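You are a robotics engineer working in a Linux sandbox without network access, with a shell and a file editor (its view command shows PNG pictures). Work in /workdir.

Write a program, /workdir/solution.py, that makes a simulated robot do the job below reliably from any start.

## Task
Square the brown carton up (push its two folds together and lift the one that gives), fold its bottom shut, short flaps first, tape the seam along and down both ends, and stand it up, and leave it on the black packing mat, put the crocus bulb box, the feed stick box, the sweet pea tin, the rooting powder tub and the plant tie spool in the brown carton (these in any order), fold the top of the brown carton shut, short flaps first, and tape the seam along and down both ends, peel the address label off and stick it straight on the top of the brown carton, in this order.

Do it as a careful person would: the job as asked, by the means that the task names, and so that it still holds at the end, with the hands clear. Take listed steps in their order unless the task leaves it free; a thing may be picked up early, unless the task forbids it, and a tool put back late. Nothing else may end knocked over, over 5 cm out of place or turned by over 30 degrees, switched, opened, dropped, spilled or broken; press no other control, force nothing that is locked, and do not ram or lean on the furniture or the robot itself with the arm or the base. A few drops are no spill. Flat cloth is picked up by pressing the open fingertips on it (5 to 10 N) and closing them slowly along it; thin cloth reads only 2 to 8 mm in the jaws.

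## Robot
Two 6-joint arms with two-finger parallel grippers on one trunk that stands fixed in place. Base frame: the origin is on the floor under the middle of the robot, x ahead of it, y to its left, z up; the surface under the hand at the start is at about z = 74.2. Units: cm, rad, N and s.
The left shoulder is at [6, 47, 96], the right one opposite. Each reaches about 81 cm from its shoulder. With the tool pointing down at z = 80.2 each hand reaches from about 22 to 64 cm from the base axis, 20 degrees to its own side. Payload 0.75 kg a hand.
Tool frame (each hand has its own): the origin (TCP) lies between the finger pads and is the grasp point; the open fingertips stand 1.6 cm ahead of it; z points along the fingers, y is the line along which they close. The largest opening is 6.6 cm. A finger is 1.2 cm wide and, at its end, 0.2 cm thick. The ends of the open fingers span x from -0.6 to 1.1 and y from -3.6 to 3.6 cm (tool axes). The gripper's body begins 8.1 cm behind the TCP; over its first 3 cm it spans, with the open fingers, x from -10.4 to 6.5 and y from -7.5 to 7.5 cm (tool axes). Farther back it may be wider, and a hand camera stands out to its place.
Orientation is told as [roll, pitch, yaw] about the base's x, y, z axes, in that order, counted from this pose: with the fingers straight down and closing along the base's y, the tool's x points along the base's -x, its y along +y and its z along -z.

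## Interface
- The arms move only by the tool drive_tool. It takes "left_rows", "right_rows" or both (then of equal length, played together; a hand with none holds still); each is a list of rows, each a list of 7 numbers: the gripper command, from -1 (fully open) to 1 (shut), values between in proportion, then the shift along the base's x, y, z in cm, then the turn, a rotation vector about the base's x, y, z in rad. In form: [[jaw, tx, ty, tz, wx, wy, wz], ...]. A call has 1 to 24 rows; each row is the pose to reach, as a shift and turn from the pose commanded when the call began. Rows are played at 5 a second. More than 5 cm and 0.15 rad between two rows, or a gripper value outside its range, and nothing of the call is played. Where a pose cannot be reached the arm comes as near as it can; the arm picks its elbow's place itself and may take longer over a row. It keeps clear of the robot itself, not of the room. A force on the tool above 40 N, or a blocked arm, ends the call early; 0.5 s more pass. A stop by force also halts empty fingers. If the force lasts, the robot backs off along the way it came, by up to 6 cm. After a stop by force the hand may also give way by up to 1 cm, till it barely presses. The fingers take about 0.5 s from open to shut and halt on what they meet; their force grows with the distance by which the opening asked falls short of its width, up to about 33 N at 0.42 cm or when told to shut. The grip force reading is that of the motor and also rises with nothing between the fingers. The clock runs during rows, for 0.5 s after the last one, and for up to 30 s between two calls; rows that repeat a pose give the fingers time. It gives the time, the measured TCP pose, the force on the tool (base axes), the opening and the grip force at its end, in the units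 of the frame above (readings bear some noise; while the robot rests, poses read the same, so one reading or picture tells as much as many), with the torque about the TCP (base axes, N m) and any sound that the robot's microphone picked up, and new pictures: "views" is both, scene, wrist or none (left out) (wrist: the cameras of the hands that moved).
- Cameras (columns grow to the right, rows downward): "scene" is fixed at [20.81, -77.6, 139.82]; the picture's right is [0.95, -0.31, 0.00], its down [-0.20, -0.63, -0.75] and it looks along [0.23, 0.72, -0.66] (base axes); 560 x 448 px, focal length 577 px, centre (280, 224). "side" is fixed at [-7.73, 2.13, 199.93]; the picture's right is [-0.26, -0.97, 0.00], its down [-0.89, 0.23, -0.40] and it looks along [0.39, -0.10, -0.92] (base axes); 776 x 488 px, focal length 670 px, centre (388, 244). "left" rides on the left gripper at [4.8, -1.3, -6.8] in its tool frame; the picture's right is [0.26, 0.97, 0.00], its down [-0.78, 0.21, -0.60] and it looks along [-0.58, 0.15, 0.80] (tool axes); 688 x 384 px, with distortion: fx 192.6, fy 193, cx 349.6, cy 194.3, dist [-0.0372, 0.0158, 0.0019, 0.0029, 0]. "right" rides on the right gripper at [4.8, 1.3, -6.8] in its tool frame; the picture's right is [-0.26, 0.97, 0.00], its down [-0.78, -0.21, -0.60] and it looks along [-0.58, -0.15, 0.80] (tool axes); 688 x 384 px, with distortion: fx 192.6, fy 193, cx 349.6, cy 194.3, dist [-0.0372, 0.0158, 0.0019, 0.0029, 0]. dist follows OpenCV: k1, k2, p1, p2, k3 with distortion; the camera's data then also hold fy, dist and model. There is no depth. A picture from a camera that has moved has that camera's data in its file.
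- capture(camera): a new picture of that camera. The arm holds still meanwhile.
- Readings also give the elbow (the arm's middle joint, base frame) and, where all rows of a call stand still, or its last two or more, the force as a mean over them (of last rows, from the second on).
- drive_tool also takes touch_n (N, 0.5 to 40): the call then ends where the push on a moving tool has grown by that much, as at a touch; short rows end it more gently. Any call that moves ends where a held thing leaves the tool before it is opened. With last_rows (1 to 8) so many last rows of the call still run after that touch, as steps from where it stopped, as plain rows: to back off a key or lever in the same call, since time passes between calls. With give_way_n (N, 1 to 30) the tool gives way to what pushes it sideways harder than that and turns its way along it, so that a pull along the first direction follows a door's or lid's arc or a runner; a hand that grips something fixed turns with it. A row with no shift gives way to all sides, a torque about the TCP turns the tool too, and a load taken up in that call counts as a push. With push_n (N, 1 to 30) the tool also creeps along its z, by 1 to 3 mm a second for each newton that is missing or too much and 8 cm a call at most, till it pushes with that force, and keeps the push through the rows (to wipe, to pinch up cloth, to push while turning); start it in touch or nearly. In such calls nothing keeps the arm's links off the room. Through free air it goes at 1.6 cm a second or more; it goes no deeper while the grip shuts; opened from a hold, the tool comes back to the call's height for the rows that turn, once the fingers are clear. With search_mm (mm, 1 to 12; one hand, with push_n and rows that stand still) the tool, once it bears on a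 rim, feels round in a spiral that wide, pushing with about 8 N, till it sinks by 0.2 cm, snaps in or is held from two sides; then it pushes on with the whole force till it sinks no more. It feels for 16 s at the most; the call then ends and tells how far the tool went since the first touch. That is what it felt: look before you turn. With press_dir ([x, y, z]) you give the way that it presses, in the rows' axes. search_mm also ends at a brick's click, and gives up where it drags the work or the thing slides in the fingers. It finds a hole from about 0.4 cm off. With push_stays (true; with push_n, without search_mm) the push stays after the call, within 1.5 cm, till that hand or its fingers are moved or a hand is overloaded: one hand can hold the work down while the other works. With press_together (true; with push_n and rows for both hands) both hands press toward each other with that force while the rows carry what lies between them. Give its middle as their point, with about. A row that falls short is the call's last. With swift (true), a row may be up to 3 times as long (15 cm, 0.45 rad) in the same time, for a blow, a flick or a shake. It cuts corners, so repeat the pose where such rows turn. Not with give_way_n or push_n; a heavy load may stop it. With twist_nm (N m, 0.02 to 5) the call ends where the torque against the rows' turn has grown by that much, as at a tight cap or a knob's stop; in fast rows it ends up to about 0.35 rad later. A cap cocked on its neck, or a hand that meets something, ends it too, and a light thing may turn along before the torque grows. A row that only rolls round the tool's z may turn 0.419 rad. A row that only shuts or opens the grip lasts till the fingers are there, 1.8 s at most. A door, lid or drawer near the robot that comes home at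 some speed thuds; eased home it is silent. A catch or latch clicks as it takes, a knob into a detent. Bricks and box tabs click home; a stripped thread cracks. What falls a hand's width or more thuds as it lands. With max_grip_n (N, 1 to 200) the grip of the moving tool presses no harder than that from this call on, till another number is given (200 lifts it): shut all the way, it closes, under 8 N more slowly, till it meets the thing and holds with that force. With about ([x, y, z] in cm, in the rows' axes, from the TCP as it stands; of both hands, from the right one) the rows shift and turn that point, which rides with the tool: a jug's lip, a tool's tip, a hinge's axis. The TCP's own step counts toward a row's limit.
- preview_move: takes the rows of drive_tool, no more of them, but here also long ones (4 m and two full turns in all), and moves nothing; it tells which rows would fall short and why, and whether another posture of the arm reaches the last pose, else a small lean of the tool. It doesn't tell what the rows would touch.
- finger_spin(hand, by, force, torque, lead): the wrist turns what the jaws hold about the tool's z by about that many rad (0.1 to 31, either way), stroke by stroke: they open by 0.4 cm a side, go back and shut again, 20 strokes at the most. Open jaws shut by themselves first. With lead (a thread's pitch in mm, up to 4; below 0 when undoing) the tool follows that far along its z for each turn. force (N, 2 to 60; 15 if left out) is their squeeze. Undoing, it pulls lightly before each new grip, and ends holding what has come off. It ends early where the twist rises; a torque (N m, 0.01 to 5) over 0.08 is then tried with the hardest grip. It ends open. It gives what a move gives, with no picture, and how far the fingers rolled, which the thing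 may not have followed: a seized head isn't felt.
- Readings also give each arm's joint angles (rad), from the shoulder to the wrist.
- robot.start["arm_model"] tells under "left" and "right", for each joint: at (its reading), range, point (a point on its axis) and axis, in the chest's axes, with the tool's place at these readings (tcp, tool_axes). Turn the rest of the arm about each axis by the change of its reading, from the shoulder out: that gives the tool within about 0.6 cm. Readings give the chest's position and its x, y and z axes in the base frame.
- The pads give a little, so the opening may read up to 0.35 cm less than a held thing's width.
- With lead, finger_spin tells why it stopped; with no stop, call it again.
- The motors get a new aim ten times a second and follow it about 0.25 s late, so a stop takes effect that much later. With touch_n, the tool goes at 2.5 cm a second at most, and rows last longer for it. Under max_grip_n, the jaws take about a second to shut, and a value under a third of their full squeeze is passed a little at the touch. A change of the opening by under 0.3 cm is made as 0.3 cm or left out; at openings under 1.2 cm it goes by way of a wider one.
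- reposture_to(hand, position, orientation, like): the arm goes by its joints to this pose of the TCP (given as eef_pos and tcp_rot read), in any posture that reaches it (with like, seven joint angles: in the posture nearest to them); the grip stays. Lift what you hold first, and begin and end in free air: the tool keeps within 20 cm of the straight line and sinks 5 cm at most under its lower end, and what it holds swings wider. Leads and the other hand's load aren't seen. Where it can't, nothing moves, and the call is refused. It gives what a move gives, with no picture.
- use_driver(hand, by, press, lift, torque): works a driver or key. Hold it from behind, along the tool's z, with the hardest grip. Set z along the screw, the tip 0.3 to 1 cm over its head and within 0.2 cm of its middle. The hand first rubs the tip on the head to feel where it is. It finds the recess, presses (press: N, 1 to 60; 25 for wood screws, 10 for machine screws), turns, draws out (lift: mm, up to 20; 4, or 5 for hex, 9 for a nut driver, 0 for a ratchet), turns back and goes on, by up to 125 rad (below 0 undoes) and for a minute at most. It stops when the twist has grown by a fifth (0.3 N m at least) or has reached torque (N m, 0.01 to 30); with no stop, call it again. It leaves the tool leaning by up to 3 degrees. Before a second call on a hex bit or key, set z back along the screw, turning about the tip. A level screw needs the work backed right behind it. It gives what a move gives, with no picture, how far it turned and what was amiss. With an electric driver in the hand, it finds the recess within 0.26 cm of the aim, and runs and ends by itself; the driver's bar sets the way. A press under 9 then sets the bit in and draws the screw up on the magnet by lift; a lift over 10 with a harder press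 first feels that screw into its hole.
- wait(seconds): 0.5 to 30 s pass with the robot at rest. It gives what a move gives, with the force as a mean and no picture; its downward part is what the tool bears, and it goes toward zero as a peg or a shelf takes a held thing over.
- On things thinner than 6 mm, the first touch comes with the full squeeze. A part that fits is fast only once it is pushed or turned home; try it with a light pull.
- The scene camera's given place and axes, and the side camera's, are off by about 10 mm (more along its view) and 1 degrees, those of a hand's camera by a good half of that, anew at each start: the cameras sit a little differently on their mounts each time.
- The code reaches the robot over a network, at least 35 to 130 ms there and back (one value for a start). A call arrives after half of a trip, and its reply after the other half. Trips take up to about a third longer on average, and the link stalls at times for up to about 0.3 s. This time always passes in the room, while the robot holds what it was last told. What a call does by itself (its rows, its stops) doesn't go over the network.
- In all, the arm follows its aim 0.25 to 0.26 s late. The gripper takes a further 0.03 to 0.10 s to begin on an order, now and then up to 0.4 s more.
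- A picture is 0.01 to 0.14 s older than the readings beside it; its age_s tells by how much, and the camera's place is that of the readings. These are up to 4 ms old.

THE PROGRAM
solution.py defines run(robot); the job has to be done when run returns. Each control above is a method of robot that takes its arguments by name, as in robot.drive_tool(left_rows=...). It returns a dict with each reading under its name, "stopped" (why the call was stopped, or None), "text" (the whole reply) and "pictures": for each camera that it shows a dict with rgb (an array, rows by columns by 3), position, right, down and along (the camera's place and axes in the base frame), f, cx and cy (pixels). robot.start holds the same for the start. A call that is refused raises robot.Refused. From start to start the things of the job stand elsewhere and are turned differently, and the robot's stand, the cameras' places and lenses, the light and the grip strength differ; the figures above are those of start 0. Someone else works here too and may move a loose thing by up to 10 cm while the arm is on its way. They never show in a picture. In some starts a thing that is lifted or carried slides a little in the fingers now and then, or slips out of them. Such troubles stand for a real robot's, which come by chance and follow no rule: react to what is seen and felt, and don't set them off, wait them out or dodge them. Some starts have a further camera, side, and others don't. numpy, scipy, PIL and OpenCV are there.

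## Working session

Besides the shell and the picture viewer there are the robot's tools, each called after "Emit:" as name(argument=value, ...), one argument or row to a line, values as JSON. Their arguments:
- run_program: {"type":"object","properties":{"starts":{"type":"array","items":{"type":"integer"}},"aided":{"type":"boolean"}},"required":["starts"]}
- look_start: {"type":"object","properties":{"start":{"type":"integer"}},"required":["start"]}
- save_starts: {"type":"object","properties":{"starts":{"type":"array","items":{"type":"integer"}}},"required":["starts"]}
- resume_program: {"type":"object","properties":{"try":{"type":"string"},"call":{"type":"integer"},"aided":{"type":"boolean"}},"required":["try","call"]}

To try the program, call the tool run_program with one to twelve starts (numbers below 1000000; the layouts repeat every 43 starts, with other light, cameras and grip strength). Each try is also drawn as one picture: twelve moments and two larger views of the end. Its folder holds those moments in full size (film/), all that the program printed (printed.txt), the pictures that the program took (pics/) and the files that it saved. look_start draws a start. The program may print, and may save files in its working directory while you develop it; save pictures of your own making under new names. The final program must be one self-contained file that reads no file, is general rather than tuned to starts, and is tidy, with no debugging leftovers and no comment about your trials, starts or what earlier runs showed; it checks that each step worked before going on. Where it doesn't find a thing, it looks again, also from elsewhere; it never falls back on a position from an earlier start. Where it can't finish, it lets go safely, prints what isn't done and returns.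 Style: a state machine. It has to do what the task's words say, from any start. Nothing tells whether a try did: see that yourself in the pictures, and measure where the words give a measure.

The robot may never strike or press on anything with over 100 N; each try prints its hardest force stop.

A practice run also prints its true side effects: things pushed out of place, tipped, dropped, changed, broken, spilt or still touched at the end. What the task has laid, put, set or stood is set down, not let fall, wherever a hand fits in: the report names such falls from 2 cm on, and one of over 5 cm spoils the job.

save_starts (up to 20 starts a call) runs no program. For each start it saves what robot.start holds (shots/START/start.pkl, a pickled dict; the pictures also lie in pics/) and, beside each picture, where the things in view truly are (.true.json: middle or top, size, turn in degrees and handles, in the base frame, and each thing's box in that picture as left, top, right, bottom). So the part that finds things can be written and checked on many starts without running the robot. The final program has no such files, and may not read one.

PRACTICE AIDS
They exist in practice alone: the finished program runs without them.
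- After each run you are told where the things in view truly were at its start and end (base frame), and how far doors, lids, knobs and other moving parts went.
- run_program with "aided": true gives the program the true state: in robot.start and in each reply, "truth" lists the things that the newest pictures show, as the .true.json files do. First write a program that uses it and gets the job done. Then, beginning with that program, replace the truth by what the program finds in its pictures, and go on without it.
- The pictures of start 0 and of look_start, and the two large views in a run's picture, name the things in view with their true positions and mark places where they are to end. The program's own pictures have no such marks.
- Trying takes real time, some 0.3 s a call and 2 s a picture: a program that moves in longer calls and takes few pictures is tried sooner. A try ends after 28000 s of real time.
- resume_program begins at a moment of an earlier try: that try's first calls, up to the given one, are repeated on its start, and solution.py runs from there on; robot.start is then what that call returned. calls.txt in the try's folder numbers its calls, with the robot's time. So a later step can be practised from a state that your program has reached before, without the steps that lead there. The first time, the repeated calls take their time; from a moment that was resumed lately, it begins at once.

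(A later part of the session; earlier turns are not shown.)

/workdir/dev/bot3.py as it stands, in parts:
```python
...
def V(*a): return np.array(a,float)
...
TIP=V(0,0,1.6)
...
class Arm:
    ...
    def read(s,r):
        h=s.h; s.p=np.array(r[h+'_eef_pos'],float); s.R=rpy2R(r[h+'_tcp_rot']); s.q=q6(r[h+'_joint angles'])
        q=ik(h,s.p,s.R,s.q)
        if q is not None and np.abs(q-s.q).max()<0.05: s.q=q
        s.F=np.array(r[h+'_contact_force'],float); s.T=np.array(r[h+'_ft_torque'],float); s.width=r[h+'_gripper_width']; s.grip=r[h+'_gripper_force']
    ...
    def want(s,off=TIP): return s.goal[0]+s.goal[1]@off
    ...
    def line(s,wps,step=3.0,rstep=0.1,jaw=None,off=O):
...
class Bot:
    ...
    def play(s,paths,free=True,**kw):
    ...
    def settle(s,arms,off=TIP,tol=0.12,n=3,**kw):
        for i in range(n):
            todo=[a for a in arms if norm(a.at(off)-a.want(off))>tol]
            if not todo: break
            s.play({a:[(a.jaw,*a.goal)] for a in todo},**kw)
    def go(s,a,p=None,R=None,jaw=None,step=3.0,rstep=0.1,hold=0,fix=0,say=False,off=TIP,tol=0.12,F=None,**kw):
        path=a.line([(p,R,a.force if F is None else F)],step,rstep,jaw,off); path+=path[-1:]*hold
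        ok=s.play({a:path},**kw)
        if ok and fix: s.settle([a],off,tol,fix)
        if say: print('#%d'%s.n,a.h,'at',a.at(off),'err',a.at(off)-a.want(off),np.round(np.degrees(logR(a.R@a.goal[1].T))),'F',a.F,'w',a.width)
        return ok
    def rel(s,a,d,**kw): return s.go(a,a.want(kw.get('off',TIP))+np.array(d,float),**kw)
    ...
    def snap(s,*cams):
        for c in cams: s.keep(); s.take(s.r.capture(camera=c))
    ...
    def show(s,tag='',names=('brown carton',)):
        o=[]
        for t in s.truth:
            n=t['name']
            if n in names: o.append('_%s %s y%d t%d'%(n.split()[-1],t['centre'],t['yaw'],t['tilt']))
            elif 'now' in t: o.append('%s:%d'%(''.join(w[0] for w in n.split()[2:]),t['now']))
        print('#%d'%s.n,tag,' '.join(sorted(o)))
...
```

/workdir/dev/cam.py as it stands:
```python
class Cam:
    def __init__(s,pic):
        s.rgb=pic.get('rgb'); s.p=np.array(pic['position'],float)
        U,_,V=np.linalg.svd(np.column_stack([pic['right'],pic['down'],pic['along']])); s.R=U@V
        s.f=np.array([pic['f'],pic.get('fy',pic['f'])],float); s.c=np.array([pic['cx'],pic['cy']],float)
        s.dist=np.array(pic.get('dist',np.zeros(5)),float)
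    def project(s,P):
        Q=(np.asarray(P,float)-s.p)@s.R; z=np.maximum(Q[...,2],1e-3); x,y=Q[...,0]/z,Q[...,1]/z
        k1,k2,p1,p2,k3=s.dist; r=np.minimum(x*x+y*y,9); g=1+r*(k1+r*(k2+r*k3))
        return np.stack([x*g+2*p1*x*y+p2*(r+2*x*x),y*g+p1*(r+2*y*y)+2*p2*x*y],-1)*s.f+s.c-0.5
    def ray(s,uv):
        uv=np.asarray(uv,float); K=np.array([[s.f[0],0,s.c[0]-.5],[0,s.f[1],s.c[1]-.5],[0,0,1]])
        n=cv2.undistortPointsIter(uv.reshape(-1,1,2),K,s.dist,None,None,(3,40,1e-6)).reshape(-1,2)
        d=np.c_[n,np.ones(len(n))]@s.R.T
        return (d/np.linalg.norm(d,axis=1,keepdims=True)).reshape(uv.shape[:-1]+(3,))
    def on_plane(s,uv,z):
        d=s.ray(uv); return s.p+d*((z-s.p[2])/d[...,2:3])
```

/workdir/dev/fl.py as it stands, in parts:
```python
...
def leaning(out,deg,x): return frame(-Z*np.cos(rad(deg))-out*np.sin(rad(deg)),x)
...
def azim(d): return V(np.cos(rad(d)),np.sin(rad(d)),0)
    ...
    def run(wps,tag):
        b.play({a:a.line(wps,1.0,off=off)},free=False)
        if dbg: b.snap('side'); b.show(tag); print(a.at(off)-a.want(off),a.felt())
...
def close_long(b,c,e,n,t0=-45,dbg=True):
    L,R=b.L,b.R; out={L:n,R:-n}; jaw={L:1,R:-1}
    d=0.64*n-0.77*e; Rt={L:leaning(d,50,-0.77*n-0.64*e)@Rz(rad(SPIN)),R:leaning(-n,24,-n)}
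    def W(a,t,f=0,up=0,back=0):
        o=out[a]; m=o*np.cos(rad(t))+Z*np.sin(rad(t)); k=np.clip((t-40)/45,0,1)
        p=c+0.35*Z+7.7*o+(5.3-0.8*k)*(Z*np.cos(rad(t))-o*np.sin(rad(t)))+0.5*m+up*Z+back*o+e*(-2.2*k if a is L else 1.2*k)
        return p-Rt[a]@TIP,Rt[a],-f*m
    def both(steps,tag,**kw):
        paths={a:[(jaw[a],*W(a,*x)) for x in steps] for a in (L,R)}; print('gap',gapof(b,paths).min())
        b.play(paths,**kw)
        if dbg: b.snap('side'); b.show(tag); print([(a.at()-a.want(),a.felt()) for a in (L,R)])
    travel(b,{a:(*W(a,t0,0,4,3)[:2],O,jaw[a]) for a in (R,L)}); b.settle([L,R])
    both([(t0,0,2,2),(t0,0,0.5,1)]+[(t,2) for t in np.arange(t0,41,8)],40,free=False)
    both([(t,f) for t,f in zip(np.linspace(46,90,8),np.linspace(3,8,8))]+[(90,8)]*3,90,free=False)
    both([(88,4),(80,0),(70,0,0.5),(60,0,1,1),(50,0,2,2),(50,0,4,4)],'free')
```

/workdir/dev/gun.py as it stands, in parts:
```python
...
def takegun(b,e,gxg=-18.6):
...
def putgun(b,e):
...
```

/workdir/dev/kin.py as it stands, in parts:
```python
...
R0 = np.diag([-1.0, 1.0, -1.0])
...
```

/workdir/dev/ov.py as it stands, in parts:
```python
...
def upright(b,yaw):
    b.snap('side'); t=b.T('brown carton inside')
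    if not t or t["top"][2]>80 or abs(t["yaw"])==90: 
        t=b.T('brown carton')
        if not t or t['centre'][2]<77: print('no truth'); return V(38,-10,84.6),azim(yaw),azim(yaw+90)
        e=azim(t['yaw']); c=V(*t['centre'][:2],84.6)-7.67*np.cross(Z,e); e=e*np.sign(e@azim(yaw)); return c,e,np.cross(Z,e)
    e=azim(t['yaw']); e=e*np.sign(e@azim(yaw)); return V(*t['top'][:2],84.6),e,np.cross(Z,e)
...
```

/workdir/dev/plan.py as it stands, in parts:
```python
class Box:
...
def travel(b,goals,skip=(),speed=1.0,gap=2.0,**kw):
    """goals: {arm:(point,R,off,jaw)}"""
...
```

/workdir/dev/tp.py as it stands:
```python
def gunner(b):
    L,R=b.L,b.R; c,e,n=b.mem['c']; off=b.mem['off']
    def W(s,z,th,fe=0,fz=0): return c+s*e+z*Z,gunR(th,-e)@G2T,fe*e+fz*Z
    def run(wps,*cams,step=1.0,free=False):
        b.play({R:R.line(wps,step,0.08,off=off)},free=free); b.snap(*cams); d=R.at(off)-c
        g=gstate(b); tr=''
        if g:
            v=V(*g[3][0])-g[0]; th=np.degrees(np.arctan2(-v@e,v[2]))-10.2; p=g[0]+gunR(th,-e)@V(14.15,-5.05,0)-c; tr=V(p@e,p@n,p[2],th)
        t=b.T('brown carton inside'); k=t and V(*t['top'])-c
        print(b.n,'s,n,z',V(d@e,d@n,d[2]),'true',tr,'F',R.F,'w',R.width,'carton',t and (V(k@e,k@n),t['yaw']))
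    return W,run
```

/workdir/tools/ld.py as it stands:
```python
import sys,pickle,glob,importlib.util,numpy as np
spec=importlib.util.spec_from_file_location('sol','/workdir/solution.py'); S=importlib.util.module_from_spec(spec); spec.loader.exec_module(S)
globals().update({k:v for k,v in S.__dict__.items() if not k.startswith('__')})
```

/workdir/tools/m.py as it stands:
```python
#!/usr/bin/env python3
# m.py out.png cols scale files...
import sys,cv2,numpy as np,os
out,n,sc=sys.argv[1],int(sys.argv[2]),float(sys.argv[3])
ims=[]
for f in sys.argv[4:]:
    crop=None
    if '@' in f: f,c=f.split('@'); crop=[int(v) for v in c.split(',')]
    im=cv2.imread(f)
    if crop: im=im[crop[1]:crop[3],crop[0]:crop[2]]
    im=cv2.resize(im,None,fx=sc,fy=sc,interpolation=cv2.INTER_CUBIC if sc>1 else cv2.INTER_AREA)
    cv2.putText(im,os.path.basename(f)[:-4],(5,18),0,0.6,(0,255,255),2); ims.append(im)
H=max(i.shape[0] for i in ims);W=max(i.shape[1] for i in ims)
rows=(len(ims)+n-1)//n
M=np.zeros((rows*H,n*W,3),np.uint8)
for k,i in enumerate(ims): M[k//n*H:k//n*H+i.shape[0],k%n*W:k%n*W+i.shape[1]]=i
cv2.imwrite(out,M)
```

```bash
cd /workdir; python3 - <<'E'
s=open('/workdir/dev/fl.py').read()
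a=s.index("    both([(t,f) for t,f in zip(np.linspace(46,90,8)")
s=s[:a]+'''    both([(t,f) for t,f in zip(np.linspace(46,90,8),np.linspace(4,12,8))]+[(90,12)]*2,90,free=False)
    b.play({R:R.line([(R.want()+2.5*e,None)],1.5,off=TIP),L:[(1,*W(L,*x)) for x in [(88,8),(86,4),(80,0),(70,0,0.5),(60,0,1,1),(50,0,2,2)]]},free=(L,))
    Rp=leaning(-e,48,-Z); p=c-5*e+0.55*Z
    b.play({L:L.line([(p+6.5*Z+2*n,Rp)],jaw=-1,off=TIP)}); b.go(L,p+2.5*Z+n,step=1.5,F=-2*Z,free=False); b.go(L,p,F=-16*Z,step=1,free=False,say=1)
    b.play({R:R.line([(R.want(),None,O),(R.want()+5*Z-3*n,None)],off=TIP)}); b.snap('side'); b.show('held')
'''
open('/workdir/dev/fl.py','w').write(s)
E
cat > dev/e43.py <<'E'
def main(b):
    L,R=b.L,b.R
    c,e,n=upright(b,-45); c=c+V(-0.8,0.7,0); e,n=azim(-45),azim(45)
    b.world['carton']=Box(c-1.5*Z,(23,16,18.3),np.column_stack([e,n,Z]))
    close_long(b,c,e,n,dbg=False)
    travel(b,{R:(V(38,-36,104),R0,O,-1)}); print(c,upright(b,-45)); b.mem['c']=c,e,n
    b.world['carton']=Box(c-4.8*Z,(23,16,11.2),np.column_stack([e,n,Z]))
    off=takegun(b,e); W,run=gunner(b)
    travel(b,{R:(*W(15.5,-4.5,-10)[:2],off,None)}); b.settle([R],off); run([(None,None)],'scene',free=True)
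    run([W(13.3,-4.5,-10),W(13.1,-4.5,-10,-3)],'scene')
    run([W(13.1,1.5,-10,-3),W(12.3,2.6,-10,-3,2),W(10,2.4,-10,-1,0),W(9,2.0,-10,0,-6),W(3,2.0,-5,0,-6)],'scene')
    b.go(L,F=O,free=False); b.rel(L,3*Z-e); b.show()
    Rt=leaning(azim(80),45,-Z); p=c+1*e+4*n+0.55*Z
    travel(b,{L:(p+azim(80)*10+10*Z,Rt,TIP,1)},skip=('carton',))
    run([W(-3,1.9,10,0,-6),W(-9,1.8,45,0,-6)],'scene'); b.show()
    b.go(L,p+1.5*Z); b.go(L,p,F=-12*Z,free=False)
    run([W(-11.35,1.8,52,0,-4),W(-12.6,1.3,55,0,-2),W(-12.8,0,55,2,0),W(-12.55,-1,55,3,0)],'scene')
    run([W(-12.55,-4.8,55,3,0)],'scene')
    for th in (40,32,24): run([W(-12.55-max(0,(36-th)*0.05),-4.8,th,3,0)],'scene')
    run([W(-14,-4.8,24),W(-17,-2,24),W(-17,6,24)],'scene','side',free=True); b.show()
    b.go(L,F=O,free=False); b.rel(L,6*Z+6*n); travel(b,{L:(V(35,25,104),R0,O,-1)})
    putgun(b,e)
    travel(b,{L:(c-20*e+8*Z,leaning(-e,25,e),O,-1)}); b.snap('left','scene','side')
E
./mk -r 067 261 dev/sq.py dev/fl.py dev/gun.py dev/tp.py dev/ov.py dev/e43.py;  python3 tools/dry.py
```

```text
ok t=116
```

Emit:
resume_program(
  try="067_start21",
  call=261,
  aided=true,
)

```text
start 21: the program ran to its end; ended at 566 s after 71 calls; force stops 0; side effects: none; picture: runs/071_start21/film.png
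truly, at the start (base frame, cm): brown carton middle [38.5, 0.5, 74.4], turned -90.0 degrees; black packing mat top [38.5, -7.0, 74.2], turned 90.0 degrees; crocus bulb box middle [33.4, 27.2, 76.0], turned -89.0 degrees; brown carton inside top [34.0, 0.5, 82.0], turned -90.0 degrees; feed stick box middle [42.5, 24.8, 75.2], turned -70.0 degrees; sweet pea tin middle [54.4, 19.2, 75.1], turned -37.0 degrees; rooting powder tub middle [56.6, 27.4, 76.0], turned -85.0 degrees; plant tie spool middle [56.5, 3.4, 76.0], turned 29.0 degrees; address label middle [61.5, -17.0, 81.5], turned -90.0 degrees; hanging planter middle [57.0, 41.0, 121.1], turned 90.0 degrees; brown carton front bottom flap middle [29.6, 0.5, 74.4], turned to 0.0 degrees (shut 90.0, open 0.0); brown carton back bottom flap middle [29.6, -14.5, 75.3], turned to 0.0 degrees (shut 90.0, open 0.0); brown carton left wall middle [38.5, 4.0, 75.0], turned to 2.0 degrees (shut 90.0, open 0.0); brown carton left bottom flap middle [30.0, 4.0, 75.0], turned to 0.0 degrees (shut 90.0, open 0.0); brown carton back wall middle [38.5, -14.5, 75.3], turned to 178.0 degrees (shut 90.0, open 0.0); brown carton left top flap middle [47.0, 4.0, 75.0], turned to 0.0 degrees (shut 90.0, open 0.0)
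truly, at the end (base frame, cm): brown carton middle [34.1, -17.1, 79.7], turned 139.0 degrees; crocus bulb box middle [33.4, 27.2, 76.0], turned -89.0 degrees; feed stick box middle [42.5, 24.8, 75.2], turned -70.0 degrees; sweet pea tin middle [54.4, 19.2, 75.1], turned -37.0 degrees; rooting powder tub middle [56.6, 27.4, 76.0], turned -85.0 degrees; plant tie spool middle [56.5, 3.4, 76.0], turned 29.0 degrees; address label middle [61.5, -17.0, 81.5], turned -90.0 degrees; brown carton right top flap middle [33.6, -6.2, 84.2], turned to 90.0 degrees (shut 90.0, open 0.0); brown carton right wall middle [30.6, -3.8, 79.6], turned to 87.9 degrees (shut 90.0, open 0.0); red tape gun middle [43.1, -35.9, 76.9], turned 4.0 degrees; brown carton back top flap middle [41.4, -8.1, 84.5], turned to 90.3 degrees (shut 90.0, open 0.0); brown carton front top flap middle [36.7, -14.2, 84.7], turned to 90.2 degrees (shut 90.0, open 0.0); brown carton back wall middle [43.8, -5.3, 79.4], turned to 92.1 degrees (shut 90.0, open 0.0); brown carton left top flap middle [44.5, -16.1, 84.2], turned to 90.0 degrees (shut 90.0, open 0.0); brown carton left wall middle [47.4, -18.6, 79.6], turned to 87.9 degrees (shut 90.0, open 0.0); brown carton front bottom flap middle [36.6, -14.3, 74.5], turned to 89.1 degrees (shut 90.0, open 0.0)
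truly, parts that move: brown carton front bottom flap turns from 90 (shut) to 0 (open) degrees: 0 at the start, 0 to 89.1 on the way, 89.1 at the end; brown carton back bottom flap turns from 90 (shut) to 0 (open) degrees: 0 at the start, 0 to 89.2 on the way, 89.2 at the end; brown carton left wall turns from 90 (shut) to 0 (open) degrees: 2 at the start, 2 to 87.9 on the way, 87.9 at the end; brown carton left bottom flap turns from 90 (shut) to 0 (open) degrees: 0 at the start, 0 to 89.7 on the way, 89.7 at the end; brown carton back wall turns from 90 (shut) to 0 (open) degrees: 178 at the start, 92.1 to 178 on the way, 92.1 at the end; brown carton left top flap turns from 90 (shut) to 0 (open) degrees: 0 at the start, 0 to 90.1 on the way, 90 at the end; brown carton back top flap turns from 90 (shut) to 0 (open) degrees: -3.4 at the start, -3.4 to 90.3 on the way, 90.3 at the end; brown carton front top flap turns from 90 (shut) to 0 (open) degrees: -14 at the start, -14 to 90.3 on the way, 90.2 at the end
gap 7.289192217714108
gap 5.105444145001105
#271 left at [36.5  -6.87 85.84] err [1.23 0.39 0.69] [ 0. -1.  0.] F [-0.8  8.2 18.8] w 6.59
#273 held _carton [34.0, -17.1, 79.8] y139 t91 btf:81 bw:92 ftf:90 ltf:90 rbf:89 rtf:90 rw:87
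[ 38.8 -10.8  84.6] (array([ 39. , -11.5,  84.6]), array([ 0.75, -0.66, -0.  ]), array([ 0.66,  0.75, -0.  ]))
#280 right at [ 38.59 -37.96  76.01] err [-0.02 -0.09  0.01] [ 0. -0. -0.] F [ 2.  -0.4  2.9] w 4.28
#284 right at [ 57.32 -39.71  79.42] err [-0.12 -0.11 -0.58] [ 0.  1. -0.] F [-0.3  0.  -9.1] w 2.09
290 s,n,z [15.58  0.16 -4.45] true [ 13.85   0.21  -4.8  -11.91] F [-3.2 -2.  -6.1] w 2.09 carton (array([ 0.64, -0.35]), 139.0)
292 s,n,z [14.1  -0.4  -4.92] true [ 13.03  -0.28  -5.43 -10.2 ] F [10.3 -3.  -9.8] w 2.13 carton (array([ 0.64, -0.35]), 139.0)
  ++ 293 {'heard': 'rip, rip, rip'}
294 s,n,z [ 3.32 -0.11  1.68] true [ 1.84  0.07  1.39 -6.33] F [ 5.5  2.2 -1. ] w 2.07 carton (array([ 0.64, -0.35]), 139.0)
#296  _carton [33.9, -17.3, 79.4] y139 t89 btf:90 bw:92 ftf:90 rbf:89 rtf:90 rw:87
  ++ 298 {'heard': 'rip, rip, rip'}
  ++ 299 {'heard': 'rip'}
300 s,n,z [-9.07  0.16  1.67] true [-9.82  0.14  1.41 42.07] F [ 0.5 -6.7  2.4] w 2.07 carton (array([ 0.64, -0.35]), 139.0)
#300  _carton [34.0, -17.2, 79.7] y139 t91 btf:90 bw:92 ftf:90 ltf:90 rtf:90 rw:87
304 s,n,z [-11.56   0.18  -0.76] true [-12.31   0.21  -1.25  53.65] F [-1.6  2.2 -0.6] w 2.07 carton (array([ 0.64, -0.35]), 138.0)
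306 s,n,z [-11.4    0.18  -4.47] true [-12.35   0.21  -5.08  53.47] F [-1.9 -5.8  0.1] w 2.07 carton (array([ 0.64, -0.35]), 138.0)
308 s,n,z [-11.26  -0.06  -5.34] true [-12.35   0.14  -5.8   39.85] F [-1.4  8.9 -9.4] w 2.07 carton (array([ 0.64, -0.35]), 138.0)
310 s,n,z [-11.61  -0.    -5.11] true [-12.92   0.07  -5.59  31.67] F [-1.4  9.2 -8.8] w 2.07 carton (array([ 0.64, -0.35]), 138.0)
312 s,n,z [-12.3    0.13  -4.99] true [-13.72   0.07  -5.39  23.67] F [-1.5  9.1 -7.2] w 2.07 carton (array([ 0.64, -0.35]), 138.0)
315 s,n,z [-16.97   0.03   5.3 ] true [-18.18   0.07   4.98  21.23] F [ 0.2  0.2 -9.9] w 2.07 carton (array([ 0.64, -0.35]), 138.0)
#315  _carton [34.0, -17.2, 79.7] y138 t91 bbf:89 btf:90 bw:92 ftf:90 ltf:90 rtf:90
  ++ 319 {'heard': 'snap'}
#324 right at [ 38.73 -37.99  75.95] err [ 0.12 -0.12 -0.05] [-0. -0.  0.] F [2.9 0.7 4.7] w 2.07
([43.1, -35.9, 76.9], 4.0, 0, [[33.9, -38.2, 76.9]])
```

```bash
cd /workdir; ls runs/071_start21/pics | grep png | tail -16 | tr '\n' ' '; sed -n 312,326p runs/071_start21/calls.txt | tr '\n' ';'; P=runs/071_start21/pics; python3 tools/m.py tmp/a.png 3 1.5 $(for f in $(ls $P/*scene.png | tail -6 | head -4); do echo $f@100,60,460,360; done) $(ls $P/*scene.png | tail -1)@100,60,460,360 $(ls $P/*left.png | tail -1)@150,0,550,330
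```

```text
332_side.png 348_scene.png 350_scene.png 352_scene.png 358_scene.png 362_scene.png 364_scene.png 366_scene.png 368_scene.png 370_scene.png 372_scene.png 373_side.png 384_scene.png 388_left.png 389_scene.png 390_side.png 312 526.4 s capture;313 529.8 s drive_tool;314 530.0 s capture;315 530.1 s capture;316 531.4 s drive_tool;317 532.6 s drive_tool;318 536.9 s drive_tool;319 542.3 s drive_tool;320 543.7 s drive_tool;321 544.6 s drive_tool;322 550.0 s drive_tool;323 551.7 s drive_tool;324 553.5 s drive_tool;325 555.6 s drive_tool;326 555.8 s capture;
```

View /workdir/tmp/a.png

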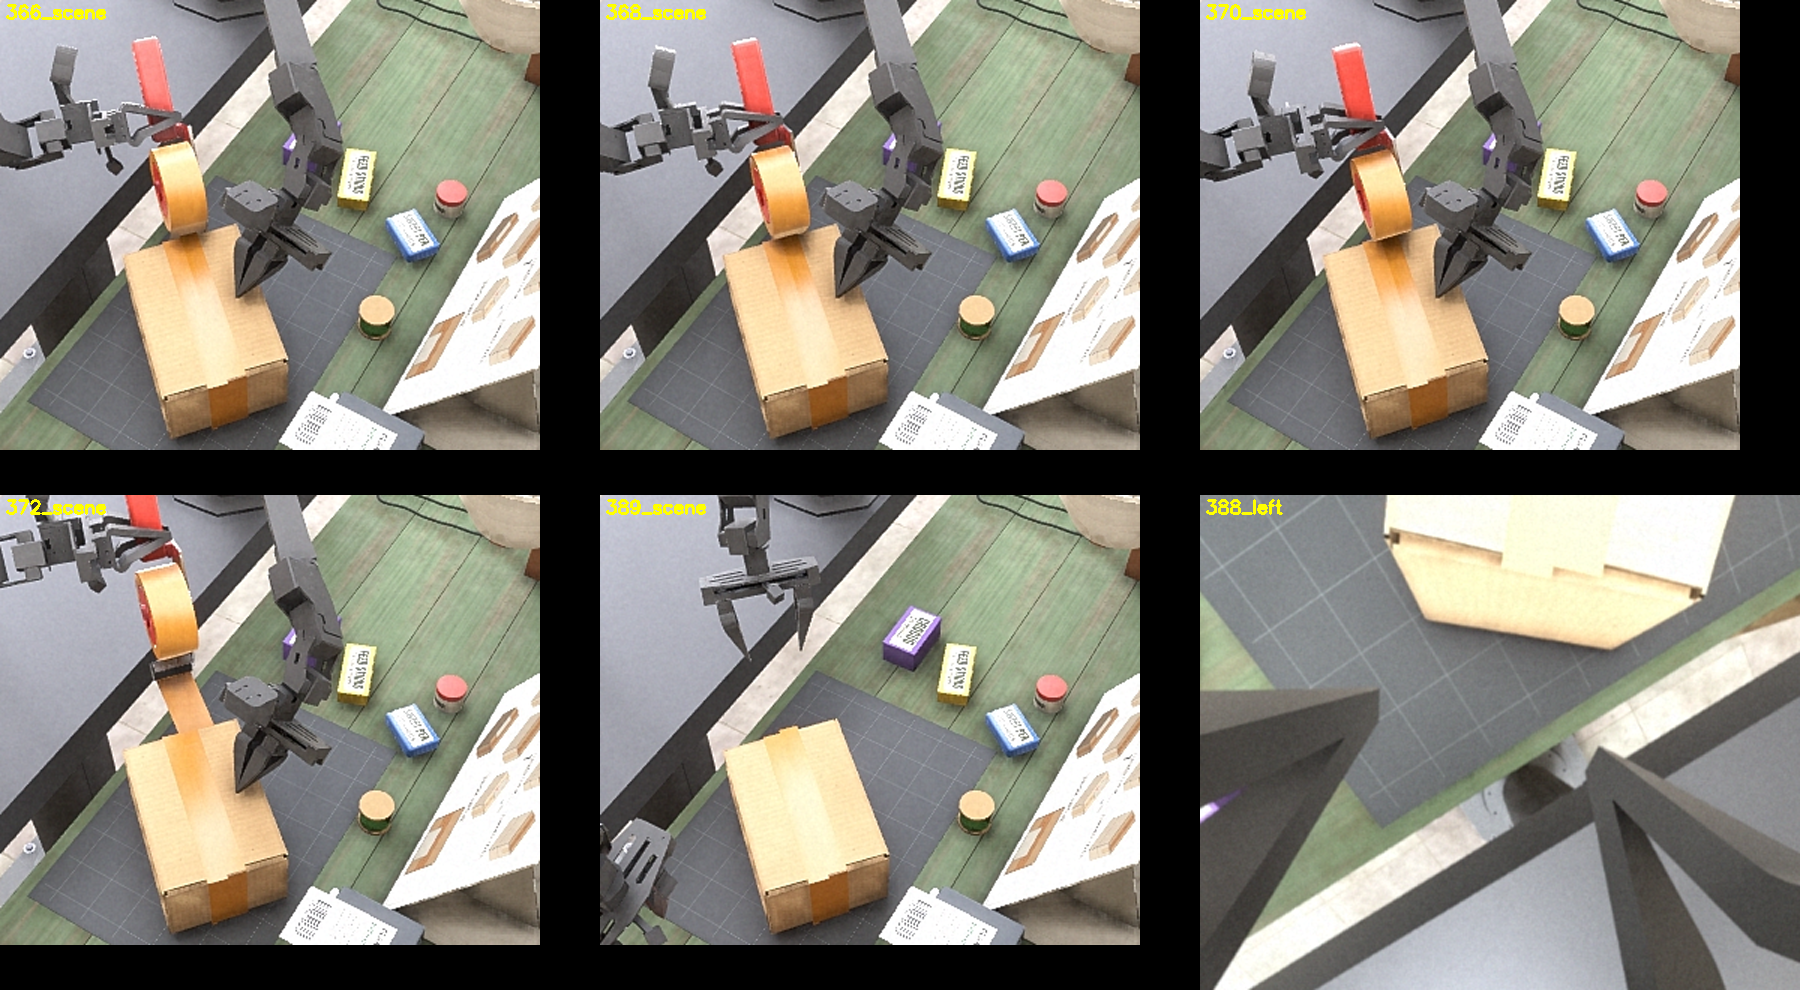

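```bash
cd /workdir; cat runs/057_start21/printed.txt | cut -c1-170; ls runs | tail -22 | tr '\n' ' '; ls tmp | tr '\n' ' '
```

```text
[37.65 -9.9  91.8 ] [ 0.69 -0.72 -0.  ]
clock: 185.4
left_eef_pos: [33.4, -5.34, 93.89]
left_tcp_rot: [-0.005, 0.7, 2.337]
left_contact_forc 185.4 [ 0.18 -0.02  1.96 -2.97 -1.2   0.03] [ 0.18 -0.02  1.95 -2.97 -1.21  0.03] [-0.53  0.1  -0.64]
#121 right at [ 38.62 -37.8   75.97] err [ 0.01  0.07 -0.03] [ 0. -0. -0.] F [1.3 0.4 4.1] w 4.28
#125 right at [ 57.23 -39.58  79.45] err [-0.21  0.01 -0.55] [ 0.  1. -0.] F [ -0.6   1.1 -10. ] w 2.07
127 s,n,z [ 34.99  -9.31 -11.91] true [ 33.49  -9.01 -12.4    7.65] F [ 0.3  0.6 -8.5] w 2.07 carton (array([0.32, 0.04]), 134.0)
133 s,n,z [15.51  0.01 -4.39] true [ 13.93   0.06  -4.64 -12.34] F [-4.3 -1.  -5.7] w 2.07 carton (array([ 0.39, -0.03]), 134.0)
  ++ 134 {'heard': 'rip'}
135 s,n,z [13.87 -0.08 -4.51] true [ 12.83  -0.03  -4.98 -10.63] F [11.4 -2.9 -5.7] w 2.07 carton (array([ 0.39, -0.03]), 134.0)
  ++ 136 {'heard': 'rip, rip, rip'}
137 s,n,z [ 3.32 -0.05  1.91] true [ 2.24  0.12  1.65 -5.96] F [5.6 2.6 2.8] w 2.05 carton (array([ 0.39, -0.03]), 134.0)
  ++ 138 {'heard': 'rip'}
#140  _carton [43.4, -4.8, 86.8] y134 t90 bbf:90 bw:92 fbf:88 lbf:90 rbf:90 rtf:0 rw:87
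  ++ 143 {'heard': 'rip, rip, rip, rip'}
  ++ 144 {'heard': 'rip'}
146 s,n,z [-9.11  0.25  1.78] true [-9.52  0.19  1.71 42.04] F [ 0.5 -7.9  2.5] w 2.07 carton (array([0.32, 0.18]), 134.0)
#146  _carton [43.5, -4.7, 86.8] y134 t90 bbf:90 fbf:88 ftf:0 lbf:90 lw:87 rbf:89 rw:87
150 s,n,z [-12.11   0.16  -0.84] true [-12.53   0.06  -1.09  63.18] F [-1.9  2.2  0. ] w 2.05 carton (array([0.39, 0.11]), 134.0)
153 s,n,z [-11.96   0.08  -5.24] true [-12.64   0.06  -5.59  62.6 ] F [-1.7  3.5 -0.6] w 2.05 carton (array([0.39, 0.11]), 134.0)
155 s,n,z [-11.78  -0.09  -5.97] true [-12.56   0.04  -6.26  49.24] F [-2.5 10.3 -9.1] w 2.07 carton (array([0.39, 0.11]), 134.0)
  ++ 156 {'heard': 'snap'}
157 s,n,z [-11.91  -0.08  -5.87] true [-12.92   0.01  -6.17  39.1 ] F [-2.   9.9 -6.9] w 2.07 carton (array([0.39, 0.11]), 134.0)
159 s,n,z [-12.57   0.01  -5.53] true [-13.64  -0.04  -5.83  30.92] F [-3.5 10.5 -4.7] w 2.07 carton (array([0.39, 0.11]), 134.0)
161 s,n,z [-13.01   0.15  -5.22] true [-14.24  -0.3   -5.4   22.65] F [-3.  10.4 -3.2] w 2.07 carton (array([0.39, 0.11]), 134.0)
164 s,n,z [-19.05  -0.02  -3.97] true [-20.29  -0.39  -4.02  20.58] F [ 0.8 -9.1 -3.3] w 2.07 carton (array([0.39, 0.11]), 134.0)
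#164  _carton [43.5, -4.7, 86.8] y134 t90 bbf:90 bw:92 fbf:88 lbf:90 lw:87 rbf:89 rw:87
050_start21 051_start21 052_start21 053_start21 054_start21 055_start21 056_start21 057_start21 058_start21 059_start21 060_start21 061_start21 062_start21 063_start21 064_start21 065_start21 066_start21 067_start21 068_start21 069_start21 070_start21 071_start21 a.png b.png f1.py f2.py g1.py log.pkl m1.png m2.png states.pkl t.py 
```

```bash
cd /workdir; cat tools/rect.py tools/common.py; cat tmp/g1.py | head -30; for r in 047 048 049 054 055 056; do echo $r $(ls runs/${r}_*/pics | grep -E '(left|right).png' | tr '\n' ' '); done; grep -n "look(" dev/e3[2-6].py | cut -c1-220
```

```text
# rect.py out x0 x1 y0 y1 pxPerCm cols file:z ...   top view, x to the right, y up
exec(open('/workdir/tools/common.py').read())
out=sys.argv[1]; x0,x1,y0,y1,s=map(float,sys.argv[2:7]); n=int(sys.argv[7]); ims=[]
for a in sys.argv[8:]:
    f,z=a.split(':'); c=Cam(loadpic(f))
    xs=np.arange(x0,x1,1/s); ys=np.arange(y1,y0,-1/s); G=np.stack([*np.meshgrid(xs,ys),np.full((len(ys),len(xs)),float(z))],-1)
    uv=c.project(G).astype(np.float32); im=cv2.remap(c.rgb[:,:,::-1].copy(),uv[...,0],uv[...,1],cv2.INTER_CUBIC)
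    st=2 if s<40 else 1
    for x in range(int(np.ceil(x0)),int(x1)+1):
        if x%st==0:
            cv2.putText(im,str(x),(int((x-x0)*s)-8,im.shape[0]-4),0,0.4,(255,255,0))
            for y in range(int(np.ceil(y0)),int(y1)+1):
                if y%st==0: cv2.circle(im,(int((x-x0)*s),int((y1-y)*s)),1,(255,0,0),-1); cv2.putText(im,str(y),(2,int((y1-y)*s)+4),0,0.4,(255,255,0))
    cv2.putText(im,os.path.basename(f)[:-4]+' z'+z,(30,15),0,0.5,(0,255,255)); ims.append(im)
while len(ims)%n: ims.append(ims[0]*0)
cv2.imwrite(out,np.vstack([np.hstack(ims[i:i+n]) for i in range(0,len(ims),n)]))
import sys,pickle,json,glob,os
sys.path[:0]=['/workdir/dev','/workdir/tools']
exec(open('/workdir/dev/kin.py').read()); exec(open('/workdir/dev/cam.py').read())
np.set_printoptions(suppress=True,linewidth=200,precision=2)
def loadpic(f):
    d=json.load(open(f[:-4]+'.json')); d['rgb']=cv2.imread(f)[:,:,::-1].copy(); return d
def poly(im,c,P,col=(0,0,255),closed=True,sc=1):
    P=np.array(P,float)
    if closed: P=np.vstack([P,P[:1]])
    for a,b in zip(P[:-1],P[1:]):
        L=a+(b-a)*np.linspace(0,1,30)[:,None]; L=L[((L-c.p)@c.R[:,2])>1]
        if len(L)>1:
            uv=(c.project(L)+0.5)*sc-0.5; uv=uv[np.abs(uv).max(1)<3000]
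            if len(uv)>1: cv2.polylines(im,[(uv*16).astype(np.int32)],False,col,1,cv2.LINE_AA,4)
exec(open('/workdir/tools/ld.py').read())
import json
off=V(-18.6,-3.36,-0.9)
for cx,cy,zz,yaw in ((37.5,-11.5,91.8,-45),(42,-6,84.5,-45),(37.5,-11.5,84.5,-35)):
    c=V(cx,cy,zz); e=Rz(rad(yaw))@X; q=V(0,0,2,-1,-0.6,-2.3); print(c,yaw)
    for s,z,th in ((15,-5,-10),(12.5,2.5,-10),(8,2,0),(3,2,15),(-3,2,30),(-9,2,45),(-12.5,1,60),(-12.5,-5,60),(-12.5,-5,30)):
        R=gunR(th,-e)@G2T; q=ik('right',c+s*e+z*Z-R@off,R,q); print('  ',s,z,th,q)
rows=[]
for st in range(40):
    T={}
    for f in glob.glob('/workdir/shots/%d/pics/*.true.json'%st):
        d=json.load(open(f)); d=d if isinstance(d,list) else d.get('things',d)
        for t in d: T[t['name']]=t
    if not T: continue
    m=T.get('black packing mat'); g=T.get('red tape gun'); l=T.get('address label')
    f=lambda t:t and (t.get('centre') or t.get('top'))[:2]+[t['yaw']]
    print(st,f(m),f(g),f(l))
047
048
049
054 147_left.png 163_right.png 164_left.png
055 166_left.png 177_left.png
056 181_left.png
```

```bash
cd /workdir; cat > tmp/t.py <<'E'
exec(open('/workdir/tools/common.py').read())
best=[]
for f in glob.glob('/workdir/runs/*_start*/pics/*_right.png')+glob.glob('/workdir/runs/*_start*/pics/*_left.png'):
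    im=cv2.imread(f); h=cv2.cvtColor(im,cv2.COLOR_BGR2HSV)
    red=((h[...,0]<6)|(h[...,0]>174))&(h[...,1]>90)&(h[...,2]>120)
    best.append((red.sum(),f))
for n,f in sorted(best)[::-1][:14]: print(n,f,np.round(json.load(open(f[:-4]+'.json'))['position'],0))
E
python3 tmp/t.py
```

```text
51234 /workdir/runs/030_start21/pics/054_right.png [ 40. -20. 103.]
49483 /workdir/runs/030_start21/pics/059_right.png [ 39. -19. 108.]
37736 /workdir/runs/030_start21/pics/010_right.png [ 32. -37.  88.]
29386 /workdir/runs/054_start21/pics/163_right.png [ 50. -31. 110.]
29053 /workdir/runs/030_start21/pics/008_right.png [ 32. -37.  83.]
27074 /workdir/runs/033_start21/pics/016_right.png [ 43. -48. 100.]
26069 /workdir/runs/033_start21/pics/022_right.png [ 33. -18. 100.]
23821 /workdir/runs/003_start0/pics/014_right.png [ 34. -50.  87.]
18769 /workdir/runs/029_start21/pics/024_right.png [ 37. -33.  91.]
17803 /workdir/runs/005_start0/pics/023_right.png [ 31. -31. 100.]
14119 /workdir/runs/029_start21/pics/006_right.png [ 46. -36.  90.]
11909 /workdir/runs/029_start21/pics/012_right.png [ 51. -35.  91.]
11382 /workdir/runs/004_start0/pics/005_right.png [ 55. -43.  83.]
11144 /workdir/runs/003_start0/pics/003_right.png [ 47. -47.  93.]
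```

```bash
cd /workdir; R=runs; python3 tools/m.py tmp/a.png 2 1.3 $R/029_start21/pics/012_right.png $R/029_start21/pics/006_right.png $R/004_start0/pics/005_right.png $R/003_start0/pics/003_right.png $R/054_start21/pics/163_right.png $R/054_start21/pics/164_left.png; ls $R/029_start21/pics $R/030_start21/pics | grep png | tr '\n' ' '
```

```text
000_left.png 000_right.png 000_scene.png 000_side.png 006_right.png 012_right.png 018_right.png 024_right.png 030_right.png 032_side.png 033_scene.png 000_left.png 000_right.png 000_scene.png 000_side.png 001_side.png 008_right.png 010_right.png 018_right.png 019_scene.png 020_side.png 043_left.png 044_right.png 053_left.png 054_right.png 055_scene.png 056_side.png 058_left.png 059_right.png 060_scene.png 
```

View /workdir/tmp/a.png

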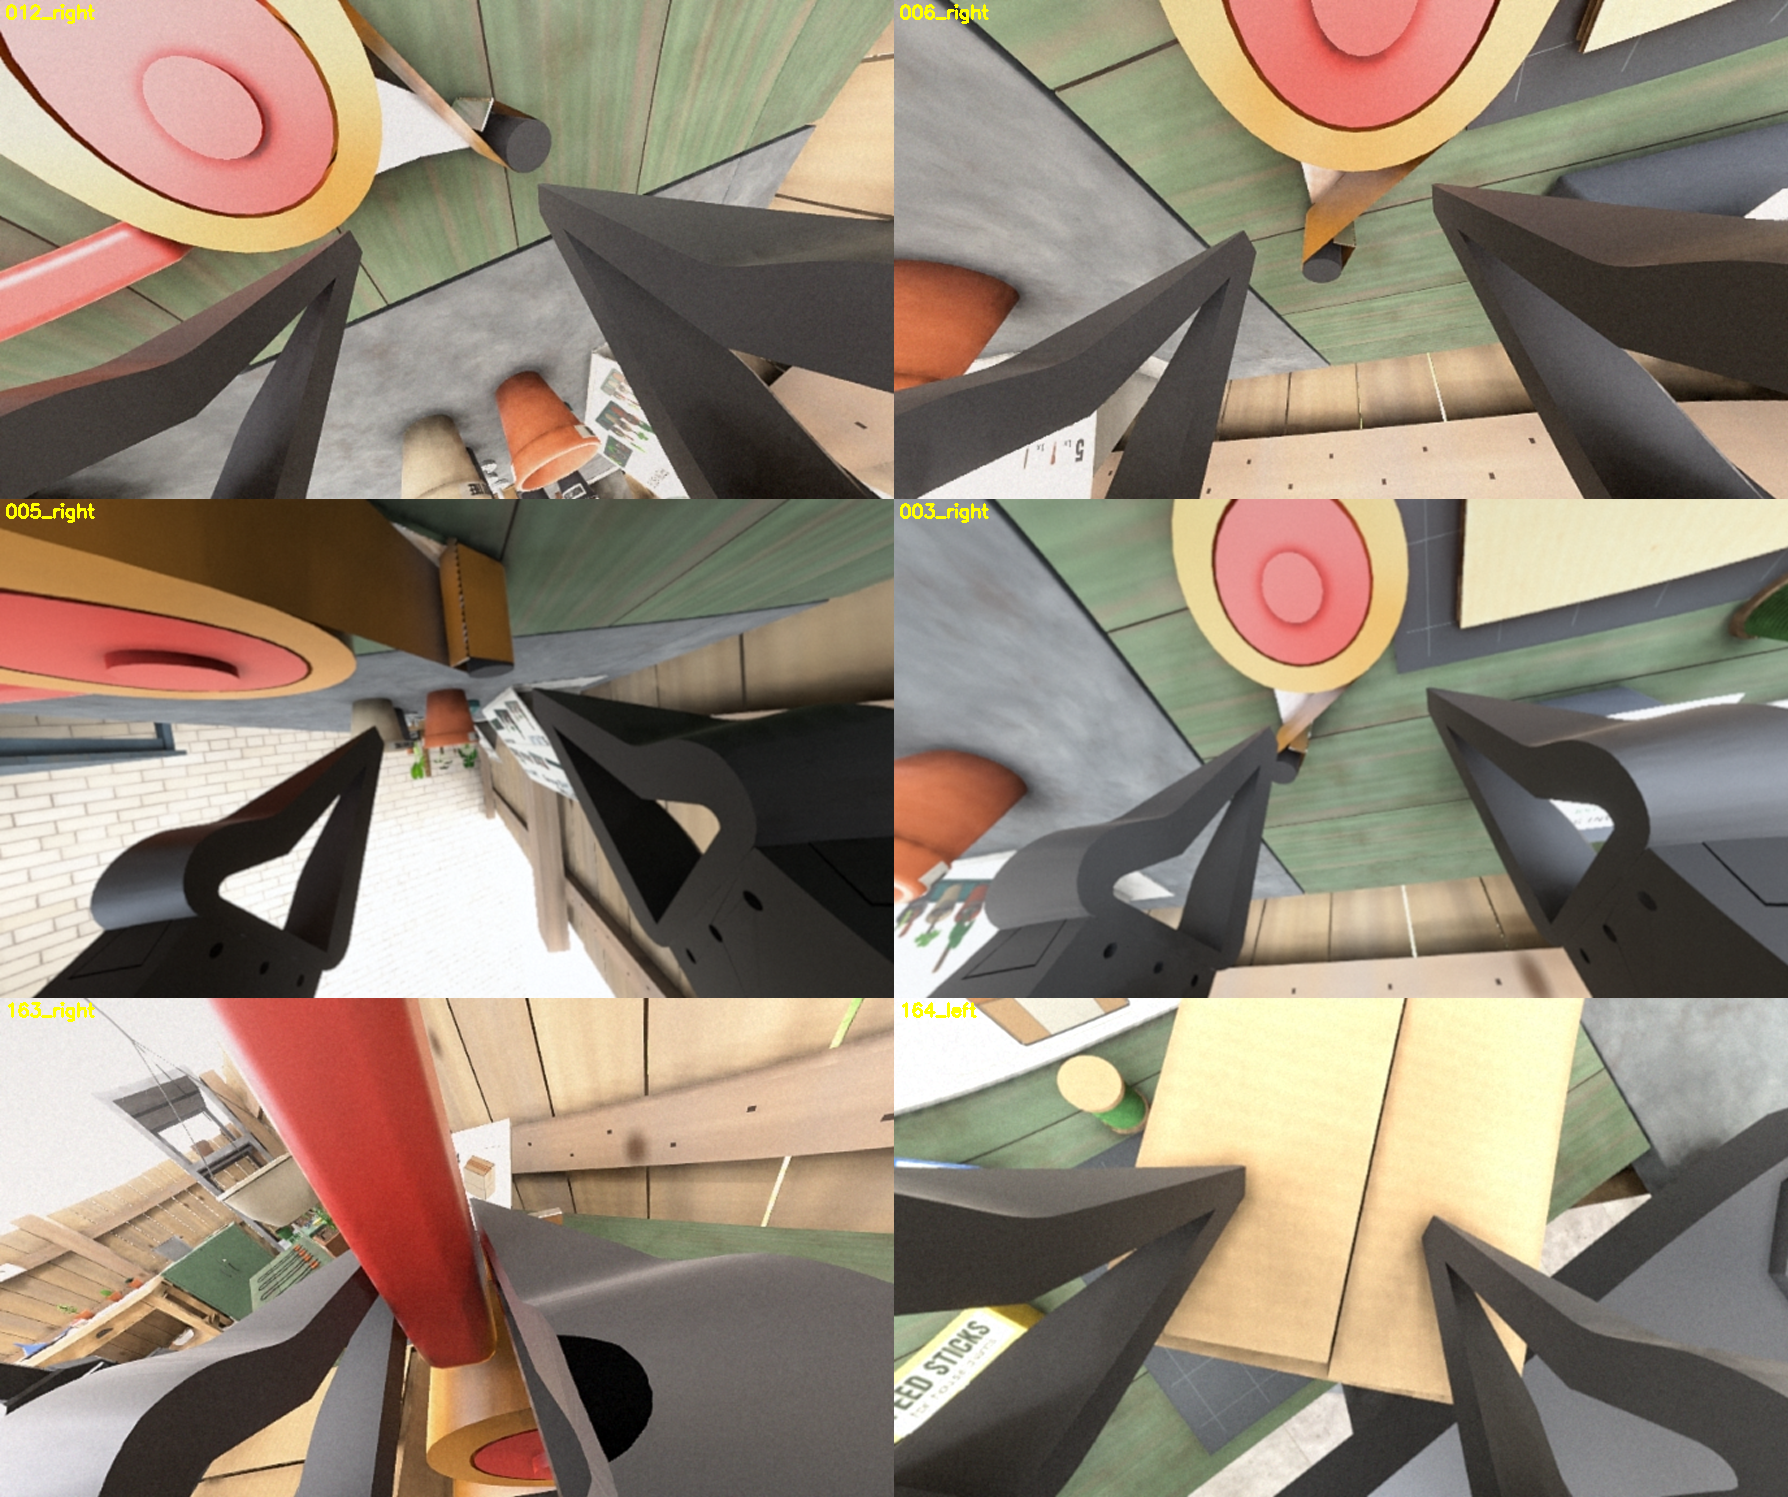

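```bash
cd /workdir; python3 tools/rect.py tmp/a.png 46 62 -45 -31 55 2 runs/029_start21/pics/012_right.png:79.3 runs/029_start21/pics/018_right.png:79.3; python3 - <<'E'
import json
for n in ('006','012','018','024','030'): print(n,json.load(open('/workdir/runs/029_start21/pics/%s_right.json'%n))['position'])
E
```

```text
006 [45.64, -35.85, 89.56]
012 [50.89, -35.4, 91.25]
018 [37.33, -34.68, 92.25]
024 [37.28, -33.27, 91.2]
030 [44.64, -42.98, 89.51]
```

View /workdir/tmp/a.png

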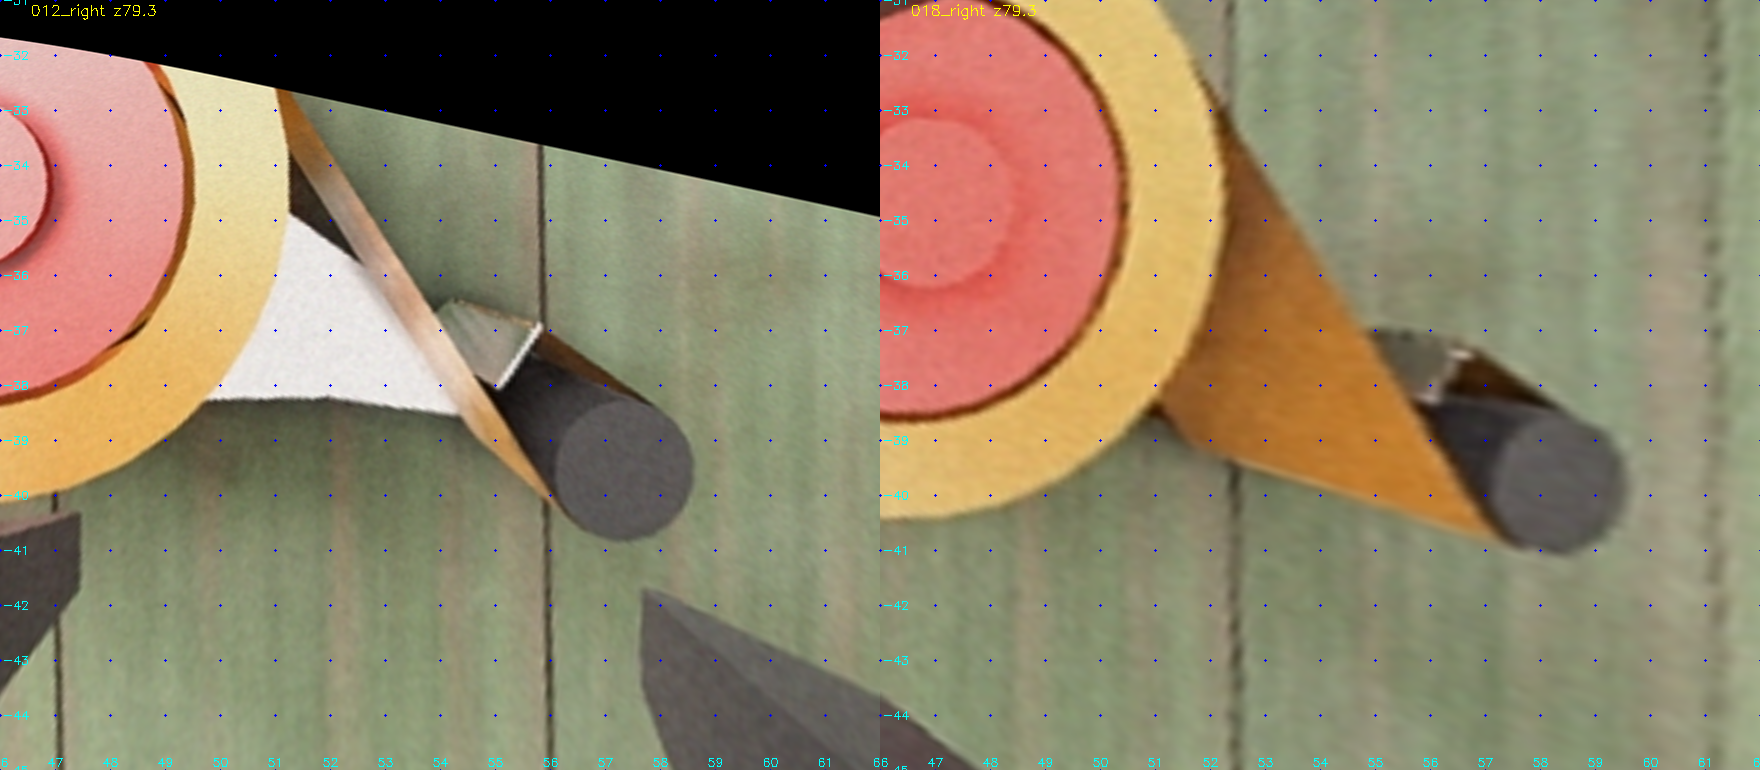

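```bash
cd /workdir; cat > dev/e44.py <<'E'
def main(b):
    L,R=b.L,b.R
    c,e,n=b.mem['c']; W,run=gunner(b)
    b.go(L,F=-16*Z,free=False)
    run([W(-10.5,1.8,52,0,-5),W(-11.5,1.0,55,2,-4),W(-11.5,0,55,4,0)],'scene')
    run([W(-11.3,-2,55,6,0)],'scene')
    run([W(-11.3,-6.5,55,6,0)],'scene','side')
    for th in (45,38,32): run([W(-11.3,-6.5,th,6,0)],'scene')
    run([W(-14,-6.5,32),W(-17,-2,32),W(-17,6,24)],'scene','side',free=True); b.show()
    travel(b,{R:(*W(-5,14,10)[:2],b.mem['off'],None)}); b.snap('side')
E
./mk -r 071 302 dev/sq.py dev/fl.py dev/gun.py dev/tp.py dev/ov.py dev/e44.py;  python3 tools/dry.py
```

```text
ok t=16
```

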